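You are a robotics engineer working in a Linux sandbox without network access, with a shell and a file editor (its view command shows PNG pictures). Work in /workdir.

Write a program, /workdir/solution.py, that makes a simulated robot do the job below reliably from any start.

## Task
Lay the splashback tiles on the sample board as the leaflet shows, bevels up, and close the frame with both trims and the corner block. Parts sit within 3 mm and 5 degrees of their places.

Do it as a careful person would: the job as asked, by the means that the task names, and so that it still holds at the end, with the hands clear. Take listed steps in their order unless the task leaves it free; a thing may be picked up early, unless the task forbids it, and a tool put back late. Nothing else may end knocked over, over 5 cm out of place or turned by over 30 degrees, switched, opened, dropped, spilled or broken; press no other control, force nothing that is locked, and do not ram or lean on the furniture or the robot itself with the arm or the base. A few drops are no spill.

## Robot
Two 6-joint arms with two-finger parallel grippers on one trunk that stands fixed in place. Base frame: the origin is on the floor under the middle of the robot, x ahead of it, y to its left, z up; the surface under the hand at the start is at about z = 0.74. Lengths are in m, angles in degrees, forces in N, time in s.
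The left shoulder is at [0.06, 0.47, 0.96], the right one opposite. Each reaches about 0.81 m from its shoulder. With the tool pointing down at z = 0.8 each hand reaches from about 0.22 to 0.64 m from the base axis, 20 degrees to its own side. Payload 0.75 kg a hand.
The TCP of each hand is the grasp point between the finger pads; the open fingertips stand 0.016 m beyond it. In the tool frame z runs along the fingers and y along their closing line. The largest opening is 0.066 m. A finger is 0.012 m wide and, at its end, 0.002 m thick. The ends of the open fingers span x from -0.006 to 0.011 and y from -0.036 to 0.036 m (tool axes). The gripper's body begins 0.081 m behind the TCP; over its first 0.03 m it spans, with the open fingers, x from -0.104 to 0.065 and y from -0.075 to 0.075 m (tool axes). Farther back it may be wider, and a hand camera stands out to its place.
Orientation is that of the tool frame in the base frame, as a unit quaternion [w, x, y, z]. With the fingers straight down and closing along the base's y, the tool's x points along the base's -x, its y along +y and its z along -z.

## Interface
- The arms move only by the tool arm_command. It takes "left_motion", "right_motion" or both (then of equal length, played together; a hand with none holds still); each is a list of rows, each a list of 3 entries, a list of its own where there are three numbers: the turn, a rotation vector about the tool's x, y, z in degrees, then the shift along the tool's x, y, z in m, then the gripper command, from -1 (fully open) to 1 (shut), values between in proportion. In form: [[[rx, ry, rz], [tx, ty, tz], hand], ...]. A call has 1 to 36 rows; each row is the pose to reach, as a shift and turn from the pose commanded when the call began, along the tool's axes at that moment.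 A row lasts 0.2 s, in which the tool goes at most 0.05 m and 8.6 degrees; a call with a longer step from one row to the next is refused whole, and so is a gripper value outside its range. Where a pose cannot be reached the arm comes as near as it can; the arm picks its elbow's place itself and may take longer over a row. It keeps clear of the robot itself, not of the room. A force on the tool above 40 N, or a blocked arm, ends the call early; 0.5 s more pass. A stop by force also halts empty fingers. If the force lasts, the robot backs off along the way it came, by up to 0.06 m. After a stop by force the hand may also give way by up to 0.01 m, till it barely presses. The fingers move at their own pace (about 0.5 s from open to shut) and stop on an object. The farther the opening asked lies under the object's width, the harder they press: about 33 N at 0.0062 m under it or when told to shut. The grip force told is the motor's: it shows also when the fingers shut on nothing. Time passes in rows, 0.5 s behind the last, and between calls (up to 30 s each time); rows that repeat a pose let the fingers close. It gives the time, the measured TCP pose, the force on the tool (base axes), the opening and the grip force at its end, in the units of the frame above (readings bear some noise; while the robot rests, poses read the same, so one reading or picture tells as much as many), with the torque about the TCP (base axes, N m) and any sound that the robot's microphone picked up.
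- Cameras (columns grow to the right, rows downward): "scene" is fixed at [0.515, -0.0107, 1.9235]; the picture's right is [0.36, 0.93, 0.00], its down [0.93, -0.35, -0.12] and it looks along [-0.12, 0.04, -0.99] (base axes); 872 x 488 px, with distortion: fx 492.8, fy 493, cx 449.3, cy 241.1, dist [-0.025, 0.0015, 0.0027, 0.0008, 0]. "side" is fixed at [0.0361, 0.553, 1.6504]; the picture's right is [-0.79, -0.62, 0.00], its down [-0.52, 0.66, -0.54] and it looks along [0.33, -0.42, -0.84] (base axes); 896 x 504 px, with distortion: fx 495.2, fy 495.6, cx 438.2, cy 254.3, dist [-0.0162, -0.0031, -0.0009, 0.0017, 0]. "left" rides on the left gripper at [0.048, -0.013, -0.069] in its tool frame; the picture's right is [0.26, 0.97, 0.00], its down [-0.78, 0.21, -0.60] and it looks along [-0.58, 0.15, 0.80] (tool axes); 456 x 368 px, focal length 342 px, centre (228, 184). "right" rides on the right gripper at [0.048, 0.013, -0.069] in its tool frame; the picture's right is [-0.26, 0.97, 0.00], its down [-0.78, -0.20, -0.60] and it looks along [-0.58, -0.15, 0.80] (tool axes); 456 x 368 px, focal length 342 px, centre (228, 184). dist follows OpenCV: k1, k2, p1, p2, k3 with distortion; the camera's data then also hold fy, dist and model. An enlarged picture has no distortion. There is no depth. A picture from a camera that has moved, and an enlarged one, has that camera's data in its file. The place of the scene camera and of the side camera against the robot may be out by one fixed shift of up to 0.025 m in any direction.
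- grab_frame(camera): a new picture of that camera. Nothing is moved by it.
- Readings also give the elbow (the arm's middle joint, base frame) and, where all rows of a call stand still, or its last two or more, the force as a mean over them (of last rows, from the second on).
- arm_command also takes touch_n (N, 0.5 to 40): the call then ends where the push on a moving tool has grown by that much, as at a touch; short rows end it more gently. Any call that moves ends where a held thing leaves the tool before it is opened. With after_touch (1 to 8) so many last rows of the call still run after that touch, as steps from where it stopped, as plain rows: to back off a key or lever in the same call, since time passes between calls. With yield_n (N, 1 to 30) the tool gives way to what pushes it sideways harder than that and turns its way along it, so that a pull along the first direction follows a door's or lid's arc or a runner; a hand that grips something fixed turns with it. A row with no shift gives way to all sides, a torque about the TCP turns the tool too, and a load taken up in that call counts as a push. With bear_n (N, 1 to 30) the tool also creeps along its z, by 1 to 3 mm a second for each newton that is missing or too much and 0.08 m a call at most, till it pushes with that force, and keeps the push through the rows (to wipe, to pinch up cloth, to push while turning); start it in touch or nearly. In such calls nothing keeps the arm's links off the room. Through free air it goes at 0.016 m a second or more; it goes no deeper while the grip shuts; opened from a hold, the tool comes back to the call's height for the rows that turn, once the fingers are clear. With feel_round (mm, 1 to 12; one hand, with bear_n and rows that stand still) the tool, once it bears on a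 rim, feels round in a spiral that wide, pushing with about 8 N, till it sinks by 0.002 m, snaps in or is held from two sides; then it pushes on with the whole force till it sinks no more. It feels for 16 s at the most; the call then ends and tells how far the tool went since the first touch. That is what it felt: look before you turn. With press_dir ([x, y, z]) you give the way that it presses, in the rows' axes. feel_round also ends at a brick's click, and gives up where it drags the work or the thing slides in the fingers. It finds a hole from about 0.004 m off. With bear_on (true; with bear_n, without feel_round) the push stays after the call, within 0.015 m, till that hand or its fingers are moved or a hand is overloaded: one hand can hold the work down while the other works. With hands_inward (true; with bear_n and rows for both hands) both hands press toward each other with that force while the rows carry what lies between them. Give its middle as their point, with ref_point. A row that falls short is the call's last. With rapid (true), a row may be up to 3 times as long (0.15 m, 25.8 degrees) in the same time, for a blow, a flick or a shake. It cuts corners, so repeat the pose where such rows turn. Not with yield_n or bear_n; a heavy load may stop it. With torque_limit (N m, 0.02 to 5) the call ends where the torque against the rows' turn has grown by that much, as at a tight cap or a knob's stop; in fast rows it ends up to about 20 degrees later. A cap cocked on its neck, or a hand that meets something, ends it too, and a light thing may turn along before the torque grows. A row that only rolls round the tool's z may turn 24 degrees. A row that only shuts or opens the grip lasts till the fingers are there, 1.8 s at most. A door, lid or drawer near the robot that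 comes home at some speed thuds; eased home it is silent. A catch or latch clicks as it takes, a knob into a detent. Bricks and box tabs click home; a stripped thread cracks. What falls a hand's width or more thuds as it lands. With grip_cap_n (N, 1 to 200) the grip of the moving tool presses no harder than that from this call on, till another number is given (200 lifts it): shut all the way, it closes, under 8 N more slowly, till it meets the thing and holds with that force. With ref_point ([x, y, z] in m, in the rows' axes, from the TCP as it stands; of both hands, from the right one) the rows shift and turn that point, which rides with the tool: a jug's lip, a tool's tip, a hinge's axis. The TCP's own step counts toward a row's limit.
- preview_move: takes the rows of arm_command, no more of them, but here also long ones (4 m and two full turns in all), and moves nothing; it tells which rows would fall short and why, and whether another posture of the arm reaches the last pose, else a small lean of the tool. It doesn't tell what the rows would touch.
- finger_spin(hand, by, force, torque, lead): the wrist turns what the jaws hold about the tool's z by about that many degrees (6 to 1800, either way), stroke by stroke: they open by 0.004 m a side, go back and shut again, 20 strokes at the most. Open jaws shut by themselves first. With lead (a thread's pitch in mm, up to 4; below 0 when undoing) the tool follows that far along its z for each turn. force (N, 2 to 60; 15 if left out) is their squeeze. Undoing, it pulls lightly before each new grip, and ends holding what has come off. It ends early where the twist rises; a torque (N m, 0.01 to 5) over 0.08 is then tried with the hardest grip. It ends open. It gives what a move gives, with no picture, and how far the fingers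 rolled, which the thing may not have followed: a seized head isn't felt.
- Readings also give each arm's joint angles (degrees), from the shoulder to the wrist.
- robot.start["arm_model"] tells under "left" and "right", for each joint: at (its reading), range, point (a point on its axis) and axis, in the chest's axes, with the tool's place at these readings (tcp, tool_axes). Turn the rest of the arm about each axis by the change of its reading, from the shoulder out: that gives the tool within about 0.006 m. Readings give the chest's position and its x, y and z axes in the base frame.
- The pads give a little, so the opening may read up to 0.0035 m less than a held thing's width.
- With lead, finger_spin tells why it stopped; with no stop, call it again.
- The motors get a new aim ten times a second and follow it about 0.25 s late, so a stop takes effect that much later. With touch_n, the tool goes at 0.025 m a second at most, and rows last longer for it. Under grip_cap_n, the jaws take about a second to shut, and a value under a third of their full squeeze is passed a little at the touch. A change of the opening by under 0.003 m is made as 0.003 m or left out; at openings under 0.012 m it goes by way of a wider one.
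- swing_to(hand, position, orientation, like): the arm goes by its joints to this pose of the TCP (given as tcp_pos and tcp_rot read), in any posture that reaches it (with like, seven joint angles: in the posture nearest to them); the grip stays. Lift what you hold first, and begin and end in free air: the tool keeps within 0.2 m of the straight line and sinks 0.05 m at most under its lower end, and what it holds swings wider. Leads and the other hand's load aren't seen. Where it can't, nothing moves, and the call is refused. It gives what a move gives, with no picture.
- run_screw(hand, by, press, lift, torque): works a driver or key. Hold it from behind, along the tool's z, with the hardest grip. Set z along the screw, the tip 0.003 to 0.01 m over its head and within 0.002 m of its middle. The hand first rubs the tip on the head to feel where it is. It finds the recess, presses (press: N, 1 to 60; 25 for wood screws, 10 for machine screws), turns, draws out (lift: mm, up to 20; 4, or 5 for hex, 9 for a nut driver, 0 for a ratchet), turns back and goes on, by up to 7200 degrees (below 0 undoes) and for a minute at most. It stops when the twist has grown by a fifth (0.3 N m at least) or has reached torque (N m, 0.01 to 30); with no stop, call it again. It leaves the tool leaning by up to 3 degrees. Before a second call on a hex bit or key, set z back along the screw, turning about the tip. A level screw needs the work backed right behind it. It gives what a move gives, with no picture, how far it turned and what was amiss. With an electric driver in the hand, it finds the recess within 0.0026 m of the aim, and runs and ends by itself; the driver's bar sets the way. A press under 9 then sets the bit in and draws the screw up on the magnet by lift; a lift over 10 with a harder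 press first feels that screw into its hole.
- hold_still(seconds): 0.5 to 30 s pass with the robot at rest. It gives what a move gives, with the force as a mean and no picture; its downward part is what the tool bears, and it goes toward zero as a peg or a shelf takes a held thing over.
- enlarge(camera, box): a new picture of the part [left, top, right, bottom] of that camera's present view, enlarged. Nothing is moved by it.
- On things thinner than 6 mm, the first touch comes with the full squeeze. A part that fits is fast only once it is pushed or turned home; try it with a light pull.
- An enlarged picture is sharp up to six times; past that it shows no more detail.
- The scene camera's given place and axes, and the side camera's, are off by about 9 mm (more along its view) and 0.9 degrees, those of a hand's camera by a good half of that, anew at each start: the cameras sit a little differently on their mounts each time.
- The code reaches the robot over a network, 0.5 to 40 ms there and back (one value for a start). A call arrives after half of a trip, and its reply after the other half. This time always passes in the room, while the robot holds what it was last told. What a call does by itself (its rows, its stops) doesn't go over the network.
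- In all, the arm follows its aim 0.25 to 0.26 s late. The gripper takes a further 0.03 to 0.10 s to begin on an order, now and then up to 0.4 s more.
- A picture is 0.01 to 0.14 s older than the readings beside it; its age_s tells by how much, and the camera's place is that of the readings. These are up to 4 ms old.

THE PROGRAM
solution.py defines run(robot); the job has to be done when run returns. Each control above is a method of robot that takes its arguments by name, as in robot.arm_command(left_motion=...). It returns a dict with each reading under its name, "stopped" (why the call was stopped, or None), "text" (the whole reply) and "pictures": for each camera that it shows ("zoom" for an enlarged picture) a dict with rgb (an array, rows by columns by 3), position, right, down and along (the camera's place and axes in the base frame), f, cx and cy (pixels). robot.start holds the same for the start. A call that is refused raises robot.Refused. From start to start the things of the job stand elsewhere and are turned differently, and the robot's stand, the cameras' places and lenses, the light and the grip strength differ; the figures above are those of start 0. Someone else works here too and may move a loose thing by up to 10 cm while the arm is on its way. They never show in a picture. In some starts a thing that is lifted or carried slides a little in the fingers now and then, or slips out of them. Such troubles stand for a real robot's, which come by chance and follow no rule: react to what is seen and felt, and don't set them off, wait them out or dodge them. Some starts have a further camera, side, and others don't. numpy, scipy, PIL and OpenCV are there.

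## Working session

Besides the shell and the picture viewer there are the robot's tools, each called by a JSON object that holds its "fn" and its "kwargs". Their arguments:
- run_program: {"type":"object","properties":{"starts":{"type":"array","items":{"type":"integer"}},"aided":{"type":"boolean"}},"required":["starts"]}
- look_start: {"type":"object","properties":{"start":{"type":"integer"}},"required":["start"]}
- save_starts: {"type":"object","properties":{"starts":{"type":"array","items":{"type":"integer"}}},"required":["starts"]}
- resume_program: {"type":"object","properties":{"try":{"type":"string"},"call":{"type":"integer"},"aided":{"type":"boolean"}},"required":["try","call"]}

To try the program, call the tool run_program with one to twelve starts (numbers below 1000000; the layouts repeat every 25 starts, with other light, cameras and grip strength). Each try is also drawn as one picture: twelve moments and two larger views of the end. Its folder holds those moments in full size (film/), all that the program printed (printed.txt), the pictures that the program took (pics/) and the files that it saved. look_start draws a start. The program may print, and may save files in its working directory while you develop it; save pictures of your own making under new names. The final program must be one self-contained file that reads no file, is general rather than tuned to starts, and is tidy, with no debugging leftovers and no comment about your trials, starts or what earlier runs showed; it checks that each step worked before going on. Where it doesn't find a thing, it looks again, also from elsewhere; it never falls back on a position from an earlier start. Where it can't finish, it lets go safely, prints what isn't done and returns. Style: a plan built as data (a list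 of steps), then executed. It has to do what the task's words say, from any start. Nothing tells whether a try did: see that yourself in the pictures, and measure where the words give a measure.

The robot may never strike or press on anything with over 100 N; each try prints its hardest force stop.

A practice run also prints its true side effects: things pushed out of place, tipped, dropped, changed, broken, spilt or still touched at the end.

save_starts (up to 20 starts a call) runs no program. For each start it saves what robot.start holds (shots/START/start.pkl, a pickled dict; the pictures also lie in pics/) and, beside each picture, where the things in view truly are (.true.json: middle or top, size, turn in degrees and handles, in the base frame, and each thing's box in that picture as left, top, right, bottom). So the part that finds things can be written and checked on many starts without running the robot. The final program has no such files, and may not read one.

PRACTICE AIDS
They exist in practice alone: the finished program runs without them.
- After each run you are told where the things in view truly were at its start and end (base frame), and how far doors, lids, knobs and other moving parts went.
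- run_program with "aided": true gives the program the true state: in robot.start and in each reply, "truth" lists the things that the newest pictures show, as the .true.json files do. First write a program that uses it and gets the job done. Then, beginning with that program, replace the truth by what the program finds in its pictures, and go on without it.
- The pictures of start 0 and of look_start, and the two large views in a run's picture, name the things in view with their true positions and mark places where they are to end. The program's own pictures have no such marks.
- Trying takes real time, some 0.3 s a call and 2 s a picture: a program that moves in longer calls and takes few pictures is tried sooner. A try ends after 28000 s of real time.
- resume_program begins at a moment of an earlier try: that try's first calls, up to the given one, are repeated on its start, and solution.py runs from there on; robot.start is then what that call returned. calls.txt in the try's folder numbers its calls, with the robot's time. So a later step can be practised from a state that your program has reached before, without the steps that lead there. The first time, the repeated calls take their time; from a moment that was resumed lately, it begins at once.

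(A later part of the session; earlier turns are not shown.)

```bash
cd /workdir && cat src/d1_find.py src/d2_room.py src/e_fingers.py src/f_kin.py
```

```text
# ---------------------------------------------------------------- finding things on the table

CELL, MAP_Z = 2 * MM, TABLE_Z + 9 * MM


class TableMap:
    """The views laid flat on the table: rows run along x, columns along y."""

    def __init__(self, views, camera, low, high):
        self.low = np.array(low, float)
        xs, ys = (np.arange(a, b, CELL / 2) + CELL / 4 for a, b in zip(low, high))
        xs, ys = xs[:len(xs) // 2 * 2], ys[:len(ys) // 2 * 2]
        grid = np.dstack(np.meshgrid(xs, ys, indexing="ij") + (np.full((len(xs), len(ys)), MAP_Z),))
        rgb, known = np.zeros(grid.shape, np.float32), np.zeros(grid.shape[:2], np.float32)
        for view in sorted(views, key=lambda v: v.f):
            pixels = view.project(camera, grid)
            covered = view.sample(pixels, view.clear.astype(np.float32)) > 0.999
            rgb[covered], known[covered] = view.sample(pixels)[covered], 1
        self.rgb, known = (cv2.resize(a, None, fx=0.5, fy=0.5, interpolation=cv2.INTER_AREA) for a in (rgb, known))
        self.known = known > 0.99
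        self.tint = tint_of(self.rgb)
        warm = self.known & (self.tint.sum(-1) > np.percentile(self.tint.sum(-1)[self.known], 50)) \
            & (self.tint[..., 0] > 0)
        self.tint += np.float32(TINTS["wood"]) - np.median(self.tint[warm], 0)

    def point(self, cell):
        return self.low + (np.array(cell) + 0.5) * CELL

    def cells(self, points):
        return (np.asarray(points)[..., :2] - self.low) / CELL - 0.5

    def likeness(self, tint):
        """1 where the map has this tint, 0 where it is wood or unknown."""
        red, yellow = np.moveaxis(self.tint - np.float32(TINTS["wood"]), -1, 0)
        value = {"neutral": np.minimum(-(red + yellow) / 0.3, (red + 0.42) / 0.1),
                 "green": np.minimum((-red - 0.25) / 0.15, (yellow + 0.45) / 0.1),
                 "blue": np.minimum(-red / 0.3, (-yellow - 0.35) / 0.15),
                 "oak": (red - 0.3 * yellow) / 0.14,
                 "brass": (yellow - 1.5 * np.maximum(red, 0)) / 0.3}[tint]
        return np.clip(value, 0, 1) * self.known

    def search(self, tint, size, yaws, count=1):
        """The best places (score, x, y, yaw) of a rectangle of this tint, set off from around it."""
        likeness = self.likeness(tint).astype(np.float32)
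        half = int(np.hypot(*size[:2]) / 2 / CELL) + 6
        offsets = np.dstack(np.mgrid[-half:half + 1, -half:half + 1]) * CELL
        best, best_yaw = np.full(likeness.shape, -1.0, np.float32), np.zeros(likeness.shape)
        for yaw in yaws:
            out = (np.abs(offsets @ rot_z(yaw)[:2, :2]) - np.array(size[:2]) / 2).max(-1)
            core, ring = out < -1 * MM, (out > 2 * MM) & (out < 8 * MM)
            score = cv2.filter2D(likeness, -1, np.float32(core / core.sum() - ring / ring.sum()),
                                 borderType=cv2.BORDER_REPLICATE)
            best_yaw[score > best] = yaw
            best = np.maximum(best, score)
        places = []
        for _ in range(count):
            cell = np.unravel_index(np.argmax(best), best.shape)
            places.append((float(best[cell]), *self.point(cell), best_yaw[cell]))
            outline = rectangle(0, 0, *np.add(size[:2], size[1] * 0.8))
            self.paint(best, flat(*places[-1][1:3], 0, best_yaw[cell]), outline, -1)
        return places

    def paint(self, image, pose, outline, value):
        corners = apply(pose, np.c_[outline, np.zeros(len(outline))])
        cv2.fillConvexPoly(image, np.int32(np.round(self.cells(corners)[:, ::-1])), value)

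    def blank(self, pose, solid):
        """Paints a solid that is accounted for as bare wood."""
        middle = solid.corners.mean(0)
        self.paint(self.tint, pose, solid.corners + np.sign(solid.corners - middle) * 2 * MM, TINTS["wood"])


# ---------------------------------------------------------------- the room, by the scene camera

WORK_AREA = np.array([(0.17, -0.72), (0.95, 0.68)])
SCENE_FOCUS = 1500
STOCK = {"black tile": 5, "grey tile": 4, "green tile": 1, "half tile": 4,
         "long trim": 1, "short trim": 1, "corner block": 1}
SHEET_WIDTH, SHEET_HEIGHT, SHEET_LEAN, STAND_DEPTH = 0.42, 0.302, 30 * DEG, 0.195
SHEET_UP = np.array([np.sin(SHEET_LEAN), 0, np.cos(SHEET_LEAN)])
PLATE_FRONT, PLATE_TOP = 0.2, 0.845
LYING = spread(6, 0.01, 0.01, 4)
KNOWN = np.diag(spread(0.01, 0.01, 0.001, 0.001) ** 2)


class Trouble(Exception):
    """Something is not as planned; the room has to be looked at again."""


def sheet_outline(margin):
    """Points round the leaflet's sheet, in the frame of the middle of its foot."""
    corners = rectangle(SHEET_HEIGHT / 2, 0, SHEET_HEIGHT + 2 * margin, SHEET_WIDTH + 2 * margin)
    points = np.vstack([np.linspace(a, b, 30, False) for a, b in zip(corners, np.roll(corners, -1, 0))])
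    return points[:, :1] * SHEET_UP + points[:, 1:] * (0, 1, 0) + 4 * MM * UP


def find_leaflet(table, eye, board):
    """The pose of the leaflet that stands behind the board, by the outline of its paper."""
    paper = cv2.blur(np.float32(table.likeness("neutral")), (3, 3))
    feet = np.array([(x, y, 0) for x in np.arange(15, 130, 3) for y in np.arange(-300, 0, 4)]) * MM
    feet, best = apply(board.pose, feet), (-np.inf, None)
    for yaw in yaw_of(board.pose) + np.arange(-16, 17, 1.5) * DEG:
        rays = feet[:, None] + np.vstack([sheet_outline(-5 * MM), sheet_outline(5 * MM)]) @ rot_z(yaw).T - eye
        cells = np.float32(table.cells(eye + rays * (MAP_Z - eye[2]) / rays[..., 2:])[..., ::-1])
        inner, outer = np.split(cv2.remap(paper, cells, None, cv2.INTER_NEAREST), 2, 1)
        known = np.split(cv2.remap(np.uint8(table.known), cells, None, cv2.INTER_NEAREST), 2, 1)[1]
        score = ((inner - outer) * known).sum(1)
        best = max(best, (score.max(), flat(*feet[np.argmax(score)], yaw)), key=lambda pair: pair[0])
    return best[1]


def lightness(views, camera, tile):
    """Brightness of a tile's faces against its surroundings; gloss only ever adds, so the darker ones count."""
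    x, y = np.array(tile.shape.size[:2]) / 2 - BEVEL[0] / 2
    line, z = np.linspace(-0.8, 0.8, 12), TILE_HEIGHT - BEVEL[1] / 2
    faces = [[(t * x, s * y, z) for t in line] for s in (-1, 1)] + [[(s * x, t * y, z) for t in line] for s in (-1, 1)]
    faces.append([(t * x * 0.8, t * y * 0.8, TILE_HEIGHT) for t in line])
    view = max(views, key=lambda v: v.shows(v.project(camera, apply(tile.pose, faces))).sum())
    pixels = view.project(camera, apply(tile.pose, faces))
    shades = sorted(np.median(face[shown]) for face, shown in zip(view.sample(pixels).mean(-1), view.shows(pixels))
                    if shown.any())
    around = view.rgb[::4, ::4].reshape(-1, 3)
    wood = around[np.abs(tint_of(around) - TINTS["wood"]).max(1) < 0.15]
    return shades[len(shades) // 4] / np.median(wood.mean(1))


class Room:
    """The board, the leaflet and the parts, as far as they have been seen."""

    def __init__(self, robot):
        self.robot, self.whole = robot, View(robot.start["pictures"]["scene"])
        self.camera = self.whole.given
        self.board = self.leaflet = self.front = None
        self.parts, self.stale = [], True

    @property
    def things(self):
        return [self.board] + self.parts

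    def mask(self, view, camera):
        foot = np.array([(x, y, 0) for x in (0, STAND_DEPTH) for y in (-SHEET_WIDTH / 2, SHEET_WIDTH / 2)])
        points = apply(self.leaflet, np.vstack([sheet_outline(4 * MM), foot]))
        ahead = points[(points - camera[:3, 3]) @ camera[:3, 2] > 0.03]
        if len(ahead) > 2:
            view.hide(camera, ahead)

    def photograph(self, low, high, focus=SCENE_FOCUS):
        """Enlarged views from the scene camera that together show this part of the table."""
        size = np.array(self.whole.clear.shape[::-1])
        box = size * max(self.whole.f / focus, 1 / 6)
        grid = [(x, y, TABLE_Z) for x in np.linspace(low[0], high[0], 30) for y in np.linspace(low[1], high[1], 50)]
        pixels = self.whole.project(self.camera, np.array(grid))
        pixels = np.clip(pixels[((pixels > -10) & (pixels < size + 10)).all(1)], 0, size)
        first, last = pixels.min(0), pixels.max(0) - box
        counts = np.ceil(np.maximum(last - first, 0) / (0.9 * box)).astype(int) + 1
        lines = [np.linspace(a, b, n) if n > 1 else [(a + b) / 2] for a, b, n in zip(first, last, counts)]
        views = []
        for corner in np.clip(list(itertools.product(*lines)), 0, size - box):
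            if (np.abs(pixels - corner - box / 2) < 0.45 * box).all(1).any():
                reply = self.robot.enlarge(camera="scene", box=[int(v) for v in (*corner, *(corner + box))])
                views.append(View(reply["pictures"]["zoom"]))
        return views

    def find_board(self, views):
        table = TableMap(views, self.camera, *WORK_AREA)
        size = np.array([DEPTH, SPAN]) + TRIM_WIDTH
        _, x, y, yaw = table.search("blue", size, np.arange(-10, 11, 2) * DEG)[0]
        board = Thing("board", flat(x, y, TABLE_Z, yaw) @ flat(*size / 2, 0))
        found = fit(views, self.camera, np.diag(spread(10, 20, 1, 1) ** 2), [board], {board: LYING}, (10, 6, 3, 2, 2))
        if not found.confirms(board):
            raise Trouble("the board is not seen")
        self.board, self.camera = board, found.camera
        self.leaflet = find_leaflet(TableMap(views, self.camera, WORK_AREA[0], WORK_AREA[1] + (0.2, 0)),
                                    self.camera[:3, 3], board)

    def support(self, point):
        """The height of the table, or of the slab, under a point."""
        on_slab = self.board.shape.solids[0].depth(np.r_[apply(inverse(self.board.pose), point)[:2], SLAB / 2]) > 0
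        return TABLE_Z + SLAB * on_slab

    def rests(self, part):
        """Whether the part lies flat on the table or the slab."""
        return np.abs(apply(part.pose, part.shape.corners)[:, 2] - self.support(part.place)).max() < 2.5 * MM

    @property
    def ceiling(self):
        """The height above which the hand and its load may travel."""
        return TABLE_Z + SLAB + TRIM_HEIGHT + 14 * MM

    def headroom(self, points):
        """How far the points stay from the leaflet and from the robot's own base plate."""
        local = apply(inverse(self.leaflet), points)
        leaflet = np.max([local @ rot_y(SHEET_LEAN)[:, 0] * -1, np.abs(local[..., 1]) - SHEET_WIDTH / 2,
                          local[..., 2] - SHEET_HEIGHT * SHEET_UP[2]], 0)
        plate = np.maximum(points[..., 0] - PLATE_FRONT, points[..., 2] - PLATE_TOP)
        return min(leaflet.min() - 6 * MM, plate.min())

    def clearance(self, points, level, skip=None):
        """How far the points stay from all that rises above this level."""
        gap = self.headroom(points) if points[:, 2].min() > level else -np.inf
        points = points[points[:, 2] < level + 50 * MM]
        middle = points.mean(0)
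        radius = np.linalg.norm(points - middle, axis=1).max() + 15 * MM
        for thing in self.things:
            origin = (middle - thing.place) @ thing.pose[:3, :3]
            for solid in thing.shape.solids if thing is not skip else ():
                if thing.place[2] + solid.top > level + 2 * MM \
                        and np.linalg.norm(origin - solid.middle) < radius + solid.radius:
                    gap = min(gap, -solid.depth((points - thing.place) @ thing.pose[:3, :3]).max())
        return gap

    def examine(self, views, camera, kind, x, y, yaw):
        """The part of this kind that lies about here, if the pictures bear it out."""
        start = flat(x, y, self.support(np.array([x, y, 0])), yaw)
        views = [v for v in views if v.shows(v.project(camera, apply(start, SHAPES[kind].corners))).any()]
        others = [t for t in self.things if np.linalg.norm(t.place - start[:3, 3]) < 0.25 or t is self.board]
        results = []
        swing = min(25 * DEG, 8 * MM / SHAPES[kind].size[0])
        for along, across, turned in ((0, 0, 0), (0, 0, 1), (0, 0, -1), (0, -3, 0), (0, 3, 0), (-8, 0, 0), (8, 0, 0)):
            part = Thing(kind, start @ flat(along * MM, across * MM, 0, turned * swing))
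            found = fit(views, camera, KNOWN, others + [part], {part: LYING}, (6, 3, 2))
            if found.confirms(part):
                results.append((found.share(part), part))
            if found.share(part) > 0.9 or found.share(part) < 0.25:
                break
        if not results:
            return None
        part = max(results, key=lambda pair: pair[0])[1]
        if kind == "grey tile" and lightness(views, camera, part) < 0.87:
            part.kind = "black tile"
        return part

    def missing(self, *kinds):
        return sum(STOCK[kind] for kind in kinds) - sum(part.kind in kinds for part in self.parts)

    def search(self, views, camera):
        """Adds the parts that are missing and can be seen."""
        table = TableMap(views, camera, *WORK_AREA)
        for solid in self.board.shape.solids[1:3]:
            table.blank(self.board.pose, solid)
        for kinds in (("grey tile", "black tile"), ("green tile",), ("half tile",),
                      ("long trim",), ("short trim",), ("corner block",)):
            if not self.missing(*kinds):
                continue
            for part in self.parts:
                table.blank(part.pose, part.shape.solids[0])
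            shape = SHAPES[kinds[0]]
            yaws = np.arange(0, shape.period, min(10 * DEG, 8 * MM / shape.size[0]))
            for score, *place in table.search(shape.solids[0].tint, shape.size, yaws, self.missing(*kinds) + 8):
                if score > 0.3 and self.missing(*kinds):
                    self.parts += filter(None, [self.examine(views, camera, kinds[0], *place)])

    def refine(self, part, covers):
        """Improves a held trim's place from a close view; covers are clouds of points that hide it."""
        corners = apply(part.pose, part.shape.corners)
        views = self.photograph(corners.min(0) - 0.015, corners.max(0) + 0.015, 1.4 * SCENE_FOCUS)
        for view, cover in itertools.product(views, covers):
            view.hide(self.camera, cover)
        twin = Thing(part.kind, part.pose)
        others = [thing for thing in self.things if thing is not part]
        for shift in (0, -6, 6, -12, 12):
            twin.pose = part.pose @ flat(shift * MM, 0, 0)
            found = fit(views, self.camera, KNOWN, others + [twin], {twin: spread(4, 0.3, 0.1, 1)}, (8, 4, 2, 2))
            if found.confirms(twin) and found.matched[twin][1] >= 6:
                part.pose = twin.pose
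                return

    def survey(self):
        """Checks all that is known against new pictures, and seeks what has gone."""
        views = self.photograph(*WORK_AREA)
        first, self.stale = self.board is None, False
        if first:
            self.find_board(views)
        for view in views:
            self.mask(view, self.camera)
        if self.parts:
            found = fit(views, self.camera, KNOWN, self.things, dict.fromkeys(self.parts, LYING), (5, 3, 2))
            self.parts = [part for part in self.parts if found.confirms(part)]
        self.search(views, self.camera)
        if first:
            self.camera = fit(views, self.camera, np.diag(spread(1, 10, 0.7, 0.01) ** 2), self.things,
                              dict.fromkeys(self.things, LYING), (4, 2, 2)).camera
            self.front = min(apply(t.pose, t.shape.corners)[:, 0].min() for t in self.things)
        return views


# ---------------------------------------------------------------- the fingers in their camera

TIP = np.array([3.3, 0, 15.7]) * MM
# Outline of a finger as its camera sees it, as (x, y beyond its pad, z) in the tool frame.
FINGER_OUTLINE = np.array([(16.3, 19.7, -25), (8.2, 1.7, 15.7), (8.2, 0, 15.7),
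                           (-1.7, 0, 15.7), (-16.3, 4.1, -25)]) * MM
FINGER_ROOT = np.array([(x, y, -58) for x in (-30, 34) for y in (1, 32)]) * MM


def finger(points, sign, width):
    return (points + (0, width / 2, 0)) * (1, sign, 1)


def outline_stations(width):
    """Points along both fingers' outlines, their directions, and the side that faces outward."""
    points, along, signs = [], [], []
    for sign in (-1, 1):
        corners = finger(FINGER_OUTLINE, sign, width)
        for k, count in ((0, 14), (2, 10), (3, 14)):
            shares = np.linspace(0.12, 0.88, count)[:, None]
            points.append(corners[k] + shares * (corners[k + 1] - corners[k]))
            along.append(np.tile(unit(corners[k + 1] - corners[k]), (count, 1)))
            signs.append(np.full(count, sign))
    return np.concatenate(points), np.concatenate(along), np.concatenate(signs)


def outline_profile(view, mount, width, steps):
    """Brightness across the fingers' outlines, from inside to outside."""
    points, along, signs = outline_stations(width)
    pixels = view.project(mount, points)
    tangent = unit(view.project(mount, points + along * MM) - pixels)
    normal = np.c_[-tangent[:, 1], tangent[:, 0]] * signs[:, None]
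    track = pixels[:, None] + normal[:, None] * steps[None, :, None]
    brightness = sum(view.sample(track + t * tangent[:, None]) for t in (-1, 0, 1)).mean(-1) / 3
    return points, pixels, normal, brightness, view.shows(track).all(1)


def fit_mount(shots, nominal):
    """The camera's pose in the tool frame, from (view, opening) pairs, and the share that fits."""
    def contrast(mount):
        profiles = [outline_profile(view, mount, width, np.array([-5.0, 5.0])) for view, width in shots]
        return sum(np.clip(np.log((b[shown, 1] + 10) / (b[shown, 0] + 10)), -1, 1).sum()
                   for _, _, _, b, shown in profiles)

    offsets = itertools.product(np.arange(-12, 13, 2) * MM, np.arange(-12, 13, 2) * MM, (-8 * MM, 0, 8 * MM))
    mount = max((shifted(nominal, nominal[:3, :3] @ offset) for offset in offsets), key=contrast)
    information = np.diag(spread(5, 5, 0.5, 0.5) ** -2.0)
    for reach in (12, 8, 4, 3, 3):
        steps = np.arange(-reach - 1, reach + 1.1, 0.25)
        matrix, pull, fits = information.copy(), -information @ difference(mount, nominal), []
        for view, width in shots:
            points, pixels, normal, brightness, shown = outline_profile(view, mount, width, steps)
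            rise = cv2.GaussianBlur(brightness[:, 8:] - brightness[:, :-8], (7, 1), 1.5)
            dark = brightness[:, :1] + 15
            found = steps[4:-4][np.argmax(rise / (brightness[:, :-8] + 60), 1)]
            clear = shown & (rise.max(1) > 0.4 * dark[:, 0])
            jacobian = np.array([((view.project(nudged(mount, step), points) - pixels) * normal).sum(1) / 1e-5
                                 for step in np.eye(6) * 1e-5]).T
            weight = clear / (1 + (found / (reach / 2)) ** 2) ** 2
            matrix += jacobian.T @ (jacobian * weight[:, None])
            pull += jacobian.T @ (weight * found)
            fits.append(clear & (np.abs(found) < 1.2))
        mount = nudged(mount, np.linalg.solve(matrix, pull))
    return mount, np.mean(fits)


def hide_fingers(view, mount, width):
    margins = np.array(list(itertools.product((-1, 1), repeat=3))) * 0.7 * MM
    back = FINGER_OUTLINE[3:] + ((0, 2 * MM, 0), (0, 15 * MM, 0))
    for sign in (-1, 1):
        hull = finger(np.vstack([FINGER_OUTLINE, back, FINGER_ROOT]), sign, width)
        points = (hull[:, None] + margins).reshape(-1, 3)
        view.hide(mount, points)


# ---------------------------------------------------------------- arm kinematics

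UPPER_ARM, FOREARM, WRIST_TO_TCP = 0.30585, 0.3, 0.19973
TOOL_IN_WRIST = np.array([[0, 0, 1.0], [0, 1, 0], [-1, 0, 0]])
SHOULDERS = {"left": np.array([0.06, 0.47, 0.96]), "right": np.array([0.06, -0.47, 0.96])}


def chain(side, q):
    """Elbow, wrist and tool pose. Joints: azimuth, shoulder, elbow, roll, pitch, roll; zero is straight ahead."""
    rotation = rot_z(q[0]) @ rot_y(q[1])
    elbow = SHOULDERS[side] + rotation[:, 0] * UPPER_ARM
    rotation = rotation @ rot_y(q[2])
    wrist = elbow + rotation[:, 0] * FOREARM
    rotation = rotation @ rot_x(q[3]) @ rot_y(q[4]) @ rot_x(q[5])
    return elbow, wrist, frame(rotation @ TOOL_IN_WRIST, wrist + rotation[:, 0] * WRIST_TO_TCP)


def forward(side, q):
    return chain(side, q)[2]


def joints_for(side, pose):
    """Elbow-up joint angles; beyond reach the elbow comes out as zero."""
    wrist = pose[:3, 3] - WRIST_TO_TCP * pose[:3, 2] - SHOULDERS[side]
    bend = np.arccos(np.clip((wrist @ wrist - UPPER_ARM ** 2 - FOREARM ** 2) / (2 * UPPER_ARM * FOREARM), -1, 1))
    lift = -np.arctan2(wrist[2], np.hypot(*wrist[:2])) \
        - np.arctan2(FOREARM * np.sin(bend), UPPER_ARM + FOREARM * np.cos(bend))
    azimuth = np.arctan2(wrist[1], wrist[0])
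    m = (rot_z(azimuth) @ rot_y(lift + bend)).T @ pose[:3, :3] @ TOOL_IN_WRIST.T
    return np.array([azimuth, lift, bend, np.arctan2(m[1, 0], -m[2, 0]),
                     np.arccos(np.clip(m[0, 0], -1, 1)), np.arctan2(m[0, 1], m[0, 2])])


def camera_mount(side):
    """Where the hand's camera is said to sit in the tool frame."""
    s = 1 if side == "right" else -1
    axes = np.array([(-0.2568 * s, 0.9665, 0), (-0.7751, -0.2061 * s, -0.5973), (-0.5773, -0.1533 * s, 0.802)])
    return frame(Rotation.from_matrix(axes.T).as_matrix(), (47.8 * MM, 12.7 * MM * s, -69.65 * MM))


def rates(function, values):
    """How the pose that the function gives changes with each of the values."""
    pose = function(values)
    return np.array([difference(function(values + step), pose) / 1e-6 for step in np.eye(len(values)) * 1e-6]).T


def friction_band(q):
    """Reading minus command of each joint: the middle of its range of rest, and half its width."""
    upper, fore = np.cos(q[1]), np.cos(q[1] + q[2])
    hand = fore * np.cos(q[4]) - np.sin(q[1] + q[2]) * np.sin(q[4]) * np.cos(q[3])
    elbow = 4.1 * fore + 0.9 * hand
    shoulder = 6.95 * upper + elbow
    return (np.array([0, 0.137 * shoulder, 0.1 * elbow, 0, 0.4 * hand, 0]) * DEG,
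            np.array([0.13, 0.1 * shoulder, 0.35, 0.14, 0.25, 0.2]) * DEG)
```

```bash
cd /workdir && cat src/g_arm.py src/h_plan.py
```

```text
# ---------------------------------------------------------------- one arm

OPEN = 66 * MM
JOINT_ZERO = np.array([0, 78.77, 11.23, 0, 0, 0]) * DEG
JOINT_LOW = np.array([-125, -105, 23, -120, 15, -170]) * DEG
JOINT_HIGH = np.array([125, -9.4, 155, 120, 122, 170]) * DEG
JOINT_LEVER = np.array([0.6, 0.55, 0.35, 0.2, 0.2, 0.1])
JOINT_SIGN = {"left": np.array([-1, 1, 1, -1, 1, -1]), "right": np.ones(6)}
# What may part the true tool from the read one: joint zeros, the base, the fingers, and a local rest.
LOCAL_SPREAD = spread(0.7, 0.5, 0.15, 0.15)
ERROR_SPREAD = np.r_[np.array([1.5, 0.8, 0.8, 2.2, 2.2, 2.2]) * DEG, np.array([25, 25, 4]) * MM,
                     0.3 * DEG, 0.3 * DEG, spread(1, 1.5, 0.3, 0.3), LOCAL_SPREAD]


def between(start, end, share):
    return nudged(start, difference(end, start) * share)


class Arm:
    """Keeps track of an arm's command, friction and errors; poses are true ones, in the room."""

    def __init__(self, robot, side):
        self.robot, self.side = robot, side
        self.mount = camera_mount(side)
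        self.errors, self.doubt = np.zeros(len(ERROR_SPREAD)), np.diag(ERROR_SPREAD ** 2)
        self.edges = np.zeros((2, 6))
        self.sense = np.zeros(6)
        self.opening = OPEN
        self.busy, self.calibrated = True, False
        self.load = self.grip = None
        self.read(robot.start)
        self.aim = self.q - friction_band(self.q)[0]
        self.looked_at = self.q

    def read(self, reply):
        side = self.side
        q = np.radians(reply[f"{side}_joint angles"])[[0, 1, 3, 4, 5, 6]] * JOINT_SIGN[side] - JOINT_ZERO
        miss = reply[f"{side}_tcp_pos"] - forward(side, q)[:3, 3]
        self.q = q + np.linalg.pinv(rates(lambda v: forward(side, v), q)[:3]) @ miss
        self.width, self.stopped = reply[f"{side}_gripper_width"], reply.get("stopped")
        self.reply = reply

    def tool_at(self, q, errors=None):
        e = self.errors if errors is None else errors
        base = frame(turn([e[9], e[10], 0]), SHOULDERS[self.side] + e[6:9])
        tool = shifted(forward(self.side, q + e[:6]), -SHOULDERS[self.side]) @ nudged(np.eye(4), e[11:17])
        return nudged(base @ tool, e[17:])

    def joints_at(self, pose):
        e = self.errors
        base = frame(turn([e[9], e[10], 0]), SHOULDERS[self.side] + e[6:9])
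        tool = inverse(base) @ nudged(pose, -e[17:]) @ inverse(nudged(np.eye(4), e[11:17]))
        return joints_for(self.side, shifted(tool, SHOULDERS[self.side])) - e[:6]

    @property
    def tool(self):
        return self.tool_at(self.q)

    def expected_camera(self, view):
        """The pose of the hand's camera for this view, its covariance, and its rates over the errors."""
        q = self.q + np.linalg.pinv(rates(lambda v: forward(self.side, v), self.q), 0.02) @ difference(
            view.given @ inverse(camera_mount(self.side)), forward(self.side, self.q))
        kept = np.r_[np.ones(17), np.full(6, np.exp(-np.linalg.norm(q - self.looked_at) / (40 * DEG)))]
        self.errors, self.looked_at = self.errors * kept, q
        self.doubt = self.doubt * np.outer(kept, kept) + np.diag((1 - kept ** 2) * ERROR_SPREAD ** 2)
        change = rates(lambda e: self.tool_at(q, e) @ self.mount, self.errors)
        covariance = change @ self.doubt @ change.T + np.diag(spread(0.15, 0.15, 0.04, 0.04) ** 2)
        return self.tool_at(q) @ self.mount, covariance, change

    def learn(self, expected, found):
        """Takes in where a fit, begun from expected_camera, has found the camera."""
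        camera, covariance, change = expected
        gain = self.doubt @ change.T @ np.linalg.inv(covariance)
        self.errors = self.errors + gain @ difference(found.camera, camera)
        self.doubt = self.doubt - gain @ (covariance - found.covariance) @ gain.T

    def lag(self, q, sense):
        middle, half = friction_band(q)
        return middle - sense * half + np.where(sense > 0, self.edges[0], self.edges[1]) * np.abs(sense)

    def send(self, aims, opening=None):
        """Plays joint commands as rows, splitting any that is too long."""
        self.opening = self.opening if opening is None else opening
        grip = float(np.clip(1 - 2 * self.opening / OPEN, -1, 1))
        steps = []
        for last, aim in zip([self.aim] + list(aims), aims):
            step = difference(forward(self.side, aim), forward(self.side, last))
            count = int(max(np.linalg.norm(step[:3]) / 0.045, np.linalg.norm(step[3:]) / (7.8 * DEG))) + 1
            steps += [last + (aim - last) * (k + 1) / count for k in range(count)]
        for first in range(0, len(steps), 36):
            origin = inverse(forward(self.side, self.aim))
            moves = [origin @ forward(self.side, aim) for aim in steps[first:first + 36]]
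            rows = [[np.degrees(turn_vector(m[:3, :3])).tolist(), m[:3, 3].tolist(), grip] for m in moves]
            self.read(self.robot.arm_command(**{f"{self.side}_motion": rows}))
            self.aim = steps[first:first + 36][-1]
            if self.stopped:
                self.aim, self.sense = self.q - friction_band(self.q)[0], np.zeros(6)
                raise Trouble(f"the {self.side} arm was stopped: {self.stopped}")

    def set_fingers(self, opening):
        self.send([self.aim] * 2, opening)

    def follow(self, path, opening=None, free=True):
        """Runs along a path of joint angles, with each command set beyond its joint's friction."""
        path, start = np.clip(path, JOINT_LOW - DEG, JOINT_HIGH + 0.6 * DEG), self.q
        idle = np.abs(path - start).max(0) * JOINT_LEVER < 0.25 * MM
        aims, anchor = [], start
        for q in path:
            moved = np.abs(q - anchor) > 0.02 * DEG
            self.sense = np.where(moved, np.sign(q - anchor), self.sense) * ~idle
            anchor = np.where(moved, q, anchor)
            aims.append(q - self.lag(q, self.sense))
        self.send(aims, opening)
        if free:
            moved = (self.q - start) * self.sense > 0.3 * DEG
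            surprise = np.clip(self.q - path[-1], -0.6 * DEG, 0.6 * DEG) * moved * 0.3
            self.edges += surprise * np.array([self.sense > 0, self.sense < 0])

    def line(self, start, end, speed):
        """Joint angles along a straight line, easing into its end."""
        step = difference(end, start)
        length = max(np.linalg.norm(step[:3]), np.linalg.norm(step[3:]) * 0.15)
        shares = 1 - (1 - np.linspace(0, 1, int(length / (speed * 0.2)) + 3)[1:]) ** 1.5
        return [self.joints_at(between(start, end, share)) for share in shares]

    def glide(self, pose, speed=0.06, **options):
        self.follow(self.line(self.tool, pose, speed), **options)

    def settle(self, pose, near_enough, tries=4):
        """Adds to the commands what the joints still lack, until the tool is near enough."""
        goal = self.joints_at(pose)
        for _ in range(tries):
            if near_enough(self.tool):
                break
            lack = goal - self.q
            lack *= np.abs(lack) * JOINT_LEVER > 0.3 * MM
            sense = np.where(lack != 0, np.sign(lack), self.sense)
            aim = np.where(sense == self.sense, self.aim + lack, goal - self.lag(goal, sense))
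            self.sense = sense
            self.send([aim])

    def swing(self, q):
        """Goes by the robot's own planning, after which the commanded pose is known exactly."""
        pose = forward(self.side, q)
        x, y, z, w = Rotation.from_matrix(pose[:3, :3]).as_quat()
        self.read(self.robot.swing_to(hand=self.side, position=pose[:3, 3].tolist(), orientation=[w, x, y, z]))
        self.aim, self.sense = q, np.zeros(6)


# ---------------------------------------------------------------- the hand's shape and reach

def lattice(xs, ys, zs):
    return list(itertools.product(np.linspace(*xs), np.linspace(*ys), np.linspace(*zs)))


DOWN = np.diag([-1.0, 1.0, -1.0])
FINGER_SHELL = np.array([(x, y, 15.7 - back) for back in (0, 2.5, 5, 8, 12, 17, 23, 30, 40)
                         for x in np.linspace(-2.2 - 0.36 * back, 8.7 + 0.2 * back, 5)
                         for y in (0, 1.9 + 0.44 * back)] + lattice((-32, 32, 4), (0, 26, 2), (-48, -48, 1))) * MM
BODY = np.array(lattice((-32, 32, 3), (-77, 77, 9), (-104, -74, 2))
                + lattice((33, 69, 4), (-30, 30, 5), (-92, -59, 2))
                + [(x, y, z) for x, z in ((-70, -83), (-106, -83), (-124, -108), (-90, -130)) for y in (-24, 0, 24)]
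                + lattice((-45, 45, 3), (-35, 35, 2), (-200, -110, 4))) * MM
JOINT_EASE = np.array([10, 2, 6, 25, 10, 20]) * DEG


def hand_points(width):
    return np.vstack([finger(FINGER_SHELL, -1, width), finger(FINGER_SHELL, 1, width), BODY])


def strain(q):
    """What a posture costs: more near the joints' limits, and endless beyond them."""
    room = np.minimum(q - JOINT_LOW, JOINT_HIGH - q)
    return 0.6 * np.exp(-room / JOINT_EASE).sum() + 0.05 * q[3] ** 2 + 0.02 * q[5] ** 2 if room.min() > 0 else np.inf


def crowding(gap):
    """What a narrow gap costs."""
    return (max(3.5 * MM - gap, 0) / (1.5 * MM)) ** 2 if gap > 1.0 * MM else np.inf


def grip_styles(shape):
    """(cost, tool pose in the thing's frame) of the ways to take it across its width."""
    length = shape.size[0]
    height = 6.5 * MM if shape.holes else 1.6 * MM
    offsets = (0, -0.15, 0.15, -0.3, 0.3) if shape.size[1] < 0.1 * length else (0, -0.13, 0.13)
    styles = []
    for tilt, offset in itertools.product(np.array([0, 12, 22, 30, 37, 43, -12, -22, -30, -35]) * DEG, offsets):
        rotation = rot_y(-tilt) @ DOWN
        tip = np.array([offset * length, 0, height + 5.5 * MM * abs(np.sin(tilt))])
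        cost = 1.3 * tilt ** 2 + 0.2 * (tilt < 0) + 15 * offset ** 2 + 10 * abs(offset) * length
        styles.append((cost, frame(rotation, tip - rotation @ TIP)))
    return styles


def leanings():
    """Tool orientations, leaning to all sides and spun all round."""
    leans = [np.eye(3)] + [turn(heading(side * DEG) * tilt * DEG)
                           for tilt in (15, 25, 33, 40, 46) for side in range(0, 360, 15)]
    return np.array([lean @ rot_z(spin * DEG) @ DOWN for lean in leans for spin in range(0, 360, 30)])


LEANINGS = leanings()
SHUT_FINGERS = hand_points(0.0)[:2 * len(FINGER_SHELL)]
GRASP_ROOM, RELEASE_ROOM = 11 * MM, 7 * MM
PIN_RELEASE = 3.5 * MM
PUSH_HEIGHT, PUSH_RUN_UP = 2.2 * MM, 4 * MM
DRAG_DEPTH, DRAG_LENGTH = 15 * MM, 55 * MM


def fingertip(rotation, direction):
    """From the TCP to where the shut fingers first meet a tile's side, at the height of their lowest corner."""
    points = SHUT_FINGERS @ rotation.T
    lowest = points[:, 2].min()
    points = points[points[:, 2] < lowest + TILE_HEIGHT - BEVEL[1] - PUSH_HEIGHT + 0.5 * MM]
    lead = points @ direction
    point = points[lead > lead.max() - 0.6 * MM].mean(0)
    return np.r_[(point + direction * (lead.max() - point @ direction))[:2], lowest]


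# ---------------------------------------------------------------- planning

@dataclass
class Carry:
    """The pose is the part's present one, turned within its symmetry so that the grip fits it."""
    cost: float
    arm: Arm
    part: Thing
    pose: np.ndarray
    grip: np.ndarray
    spots: list


@dataclass
class Stroke:
    """A move of the shut fingertips, from the tool pose start by shift."""
    cost: float
    arm: Arm
    start: np.ndarray
    shift: np.ndarray


@dataclass
class Spot:
    """A pose in which a part may be let go; a pinned one is let go a little above it."""
    cost: float
    pose: np.ndarray
    pinned: bool = False


def cheapest(options):
    best = min(options, key=lambda option: option.cost, default=None)
    return best if best and best.cost < np.inf else None


class Planner:
    """Chooses grips, spots and strokes that the arms can reach and that touch nothing else."""

    def __init__(self, room, arms):
        self.room, self.arms = room, arms

    def change(self, arm):
        return 0.5 * any(other.busy for other in self.arms if other is not arm)

    def hold(self, arm, part, grip, spots, taking=False):
        """(cost, spot, the part's pose there) of the best spot at which to have the part in this grip."""
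        points = hand_points(part.shape.size[1] + (GRASP_ROOM if taking else RELEASE_ROOM))
        best = (np.inf, None, None)
        for spot in spots:
            for turned in part.shape.turns if spot.cost < best[0] else ():
                pose = spot.pose @ turned
                tool = shifted(pose @ grip, UP * PIN_RELEASE * spot.pinned)
                cost = spot.cost + strain(arm.joints_at(tool))
                if cost < best[0]:
                    cost += crowding(self.room.clearance(apply(tool, points), self.room.support(pose[:3, 3]), part))
                if cost < best[0]:
                    best = (cost, spot, pose)
        return best

    def holds(self, part, spots, taking=False):
        """The same for each arm and style of grip that is possible at all."""
        found = {(arm, k): self.hold(arm, part, grip, spots, taking)
                 for arm in self.arms for k, (_, grip) in enumerate(grip_styles(part.shape))}
        return {key: hold for key, hold in found.items() if hold[0] < np.inf}

    def join(self, part, takes, puts, spots):
        styles = grip_styles(part.shape)
        return cheapest(Carry(takes[arm, k][0] + puts[arm, k][0] + styles[k][0] + self.change(arm), arm, part,
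                              takes[arm, k][2], styles[k][1], spots)
                        for arm, k in takes if (arm, k) in puts)

    def carry(self, parts, spots):
        """The best way to bring one of the parts to one of the spots, if need be by way of a free place."""
        puts = self.holds(parts[0], spots)
        takes = {part: self.holds(part, [Spot(0, part.pose)], True) for part in parts}
        direct = cheapest(filter(None, (self.join(part, takes[part], puts, spots) for part in parts)))
        if direct or not puts or not any(takes.values()):
            return direct
        relays = []
        for spot in self.free_spots(parts[0]):
            midway = self.holds(parts[0], [spot], True)
            onward = self.join(parts[0], midway, puts, spots)
            for part in parts if onward else ():
                relay = self.join(part, takes[part], midway, [spot])
                if relay:
                    relay.cost += onward.cost
                    relays.append(relay)
            if len(relays) >= 12 * len(parts):
                break
        return cheapest(relays)

    def gap(self, part, pose):
        return self.room.clearance(apply(pose, part.shape.sole), self.room.support(pose[:3, 3]), part)

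    def free_spots(self, part):
        """Free places on the table or the slab, those between the arms first."""
        places = itertools.product(np.arange(0.25, 0.6, 0.025), np.arange(-0.3, 0.31, 0.03))
        for x, y in sorted(places, key=lambda place: np.hypot(place[0] - 0.3, 1.5 * place[1])):
            level = self.room.support(np.array([x, y, 0]))
            for yaw in np.arange(0, part.shape.period, 30 * DEG):
                pose = flat(x, y, level, yaw)
                corners = apply(pose, part.shape.corners)
                if corners[:, 0].min() > self.room.front and all(self.room.support(c) == level for c in corners) \
                        and self.gap(part, pose) > 8 * MM:
                    yield Spot(0, pose)

    def sweep(self, part, start, end):
        """The least gap beside a part that slides from start to end."""
        count = int(np.linalg.norm(end[:3, 3] - start[:3, 3]) / (8 * MM)) + 3
        return min(self.gap(part, between(start, end, share)) for share in np.linspace(0, 1, count)[1:])

    def staging(self, part, goal):
        """Spots short of a tile's goal, where the fingers may find room and from which it can be pushed home."""
        offsets = [(-back, side) for back in (8, 10, 12, 14, 17, 21, 27, 35, 45, 60, 75, 90, 105)
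                   for side in (0, -2, -3.5, 2)]
        offsets += [(-back, way * side) for side in (8, 10, 12, 14, 17, 21) for way in (-1, 1) for back in (2, 3)]
        spots = []
        for offset in np.array(offsets) * MM:
            pose = shifted(goal, self.room.board.pose[:3, :2] @ offset)
            cost = np.abs(offset).max() / 0.03 + np.abs(offset).min() / 0.02 + crowding(self.gap(part, pose))
            if cost < np.inf and self.room.support(pose[:3, 3]) > TABLE_Z \
                    and self.sweep(part, pose, between(pose, goal, 0.6)) > 0:
                spots.append(Spot(cost, pose))
        return sorted(spots, key=lambda spot: spot.cost)

    def stroke(self, part, costs, contacts, offset, shift):
        """The best stroke from one of the (cost, point) contacts; costs rate LEANINGS, offset places the TCP."""
        level, points, options = self.room.support(part.place), hand_points(0.0), []
        for arm, (extra, point) in itertools.product(self.arms, contacts):
            wrists = [p - LEANINGS @ (TIP + UP * WRIST_TO_TCP) - SHOULDERS[arm.side] for p in (point, point + shift)]
            for k in np.flatnonzero(np.linalg.norm(wrists, axis=2).max(0) < UPPER_ARM + FOREARM + 0.02):
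                options.append((costs[k] + extra + self.change(arm), k, arm, point))
        best = Stroke(np.inf, None, None, None)
        for cost, k, arm, point in sorted(options, key=lambda option: option[0]):
            if cost >= best.cost:
                break
            start = frame(LEANINGS[k], point - offset(LEANINGS[k]))
            end = shifted(start, shift)
            cost += max(strain(arm.joints_at(pose)) for pose in (start, end))
            if cost < best.cost:
                slid = shifted(start, shift * (1, 1, 0))
                cost += crowding(min(self.room.clearance(apply(pose, points), level, part) for pose in (start, slid)))
            if cost < best.cost:
                best = Stroke(cost, arm, start, shift)
        return cheapest([best])

    def push(self, tile, goal, extra):
        """(stroke, direction, expected pose) of the next push on a tile's side that brings it nearer its goal."""
        error = (goal[:3, 3] - tile.place) * (1, 1, 0)
        twist = wrap(yaw_of(goal) - yaw_of(tile.pose), tile.shape.period)
        if abs(twist) > 20 * DEG or not self.room.rests(tile) or self.room.support(tile.place) == TABLE_Z:
            return None
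        half = np.array(tile.shape.size[:2]) / 2
        faces = [(heading(yaw_of(tile.pose) + k * np.pi / 2), *np.roll(half, k)) for k in range(4)]
        for ahead, depth, width in sorted(faces, key=lambda face: -error @ face[0] - abs(twist) * face[2] / 2):
            aside, left = np.cross(UP, ahead), error @ ahead
            if left + abs(twist) * width < 0.6 * MM or left < -0.5 * MM or left < 0.15 * abs(error @ aside):
                continue
            along = max(left, 0.3 * MM) if left < 25 * MM else min(left - 12 * MM, 35 * MM)
            moves = [np.clip(error @ aside + lane, -0.4 * along, 0.4 * along)
                     for lane in ((0,) if left < 25 * MM else (0, -3 * MM, 3 * MM))]
            ends = [nudged(tile.pose, np.r_[ahead * along + aside * across, 0, 0, twist]) for across in moves]
            gaps = [min(self.sweep(tile, tile.pose, end), 2.5 * MM) for end in ends]
            across, end = moves[np.argmax(gaps)], ends[np.argmax(gaps)]
            if max(gaps) < -3 * MM and along > 6 * MM:
                continue
            gyration = depth ** 2 + width ** 2
            ideal = np.clip(-(gyration * twist + depth * across) / along, 9 * MM - width, width - 9 * MM)
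            shift = ahead * (along - ideal * twist + PUSH_RUN_UP + extra) + aside * (across - depth * twist)
            face = tile.place - ahead * (depth + PUSH_RUN_UP) + UP * PUSH_HEIGHT
            contacts = [(abs(slide) * (along / gyration / (2 * DEG) + 20), face + aside * (ideal + slide))
                        for slide in np.arange(-28, 29, 7) * MM if abs(ideal + slide) < width - 4 * MM]
            costs = 1 - LEANINGS[:, 2, 2] ** 2 + 0.6 * np.abs(LEANINGS[:, :, 0] @ ahead) \
                + 3 * np.maximum(0.35 - LEANINGS[:, :, 2] @ ahead, 0)
            stroke = self.stroke(tile, costs, contacts, lambda rotation: fingertip(rotation, ahead), shift)
            if stroke:
                return stroke, ahead, end
        return None

    def press(self, part, contacts, shift):
        """A stroke that bears on the part's top at one of the (cost, distance along it) contacts."""
        def lowest(rotation):
            points = SHUT_FINGERS @ rotation.T
            return points[points[:, 2] < points[:, 2].min() + 0.6 * MM].mean(0)

        costs = 1.5 * (1 - LEANINGS[:, 2, 2] ** 2) + np.abs(LEANINGS[:, 2, 0])
        contacts = [(cost, apply(part.pose, (along, 0, part.shape.size[2]))) for cost, along in contacts]
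        return self.stroke(part, costs, contacts, lowest, shift - UP * DRAG_DEPTH)

    def drag(self, part):
        """A stroke that draws a part which cannot be taken toward its arm and into the open."""
        inward = min((shoulder - part.place for shoulder in SHOULDERS.values()), key=np.linalg.norm)
        reach, now = part.shape.size[0] / 2 - 10 * MM, self.gap(part, part.pose)
        contacts = [(0.3 * abs(share), share * max(reach, 0)) for share in (0, -0.5, 0.5, -1, 1)]
        options = []
        for angle in np.arange(-150, 181, 30) * DEG:
            shift = heading(np.arctan2(inward[1], inward[0]) + angle) * DRAG_LENGTH
            end = shifted(part.pose, shift)
            if apply(end, part.shape.corners)[:, 0].min() > self.room.front:
                gap = self.sweep(part, part.pose, end)
                options.append((abs(angle) + 2 * np.exp(-(gap - min(now, 0)) / (6 * MM)), shift))
        for cost, shift in sorted(options, key=lambda option: option[0])[:3]:
            stroke = self.press(part, contacts, shift)
            if stroke:
                stroke.cost += cost
                return stroke
        return None

    def lookout(self, arm, rotation, point, distance=0.075):
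        """A tool pose, turned about like this, from which the hand's camera shows the point."""
        points, options = hand_points(OPEN), []
        inward = unit((SHOULDERS[arm.side] - point) * (1, 1, 0))
        for lean, back, pull in itertools.product((0, 1), (0, 0.025, 0.05, 0.09), np.arange(0, 0.13, 0.02)):
            turned = turn(np.cross(UP, inward) * lean * 12 * DEG) @ rotation
            pose = frame(turned, point - turned @ (-0.012 - 0.2 * back, 0, distance + back) + inward * pull)
            pose = shifted(pose, UP * max(self.room.ceiling - apply(pose, points)[:, 2].min(), 0))
            seen = apply(inverse(pose @ arm.mount), point)
            cost = 20 * back + 10 * pull + lean + 8 * (max(-seen[1] / seen[2] - 0.25, 0) + max(abs(seen[0]) / seen[2] - 0.3, 0))
            if strain(arm.joints_at(pose)) < np.inf and self.room.headroom(apply(pose, points)) > 0:
                options.append(Spot(cost, pose))
        best = cheapest(options)
        if best is None:
            raise Trouble("there is no place to look from")
        return best.pose

    def route(self, arm, start, goal, points):
        """Joint angles from start to goal that keep these points of the tool above the things and off the leaflet."""
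        for fold in np.array([0, 12, 25, 40]) * DEG:
            folded = [np.clip(q + fold * np.array([0, -1, 1.5, 0, -0.3, 0]), JOINT_LOW, JOINT_HIGH) for q in (start, goal)]
            knots = np.array([start, *folded, goal] if fold else [start, goal])
            times = np.r_[0, np.cumsum(np.abs(np.diff(knots, axis=0) * (1.6, 1.6, 1.3, 1, 1, 1)).max(1) + 1e-6)]
            shares = np.linspace(0, 1, int(times[-1] / (5.5 * DEG)) + 4)[1:]
            shares = (shares + (1 - np.cos(shares * np.pi)) / 2) / 2
            path = np.array([np.interp(shares * times[-1], times, column) for column in knots.T]).T
            for q in path[:-1]:
                tool = arm.tool_at(q)
                lift = self.room.ceiling - apply(tool, points)[:, 2].min()
                q[1] -= max(lift, 0) / np.linalg.norm((tool[:3, 3] - SHOULDERS[arm.side])[:2])
            gaps = [self.room.headroom(apply(arm.tool_at(q), points)) for q in (start, *path)]
            if min(gaps) >= min(gaps[0], gaps[-1], 15 * MM) - 2 * MM:
                break
        return list(path)
```

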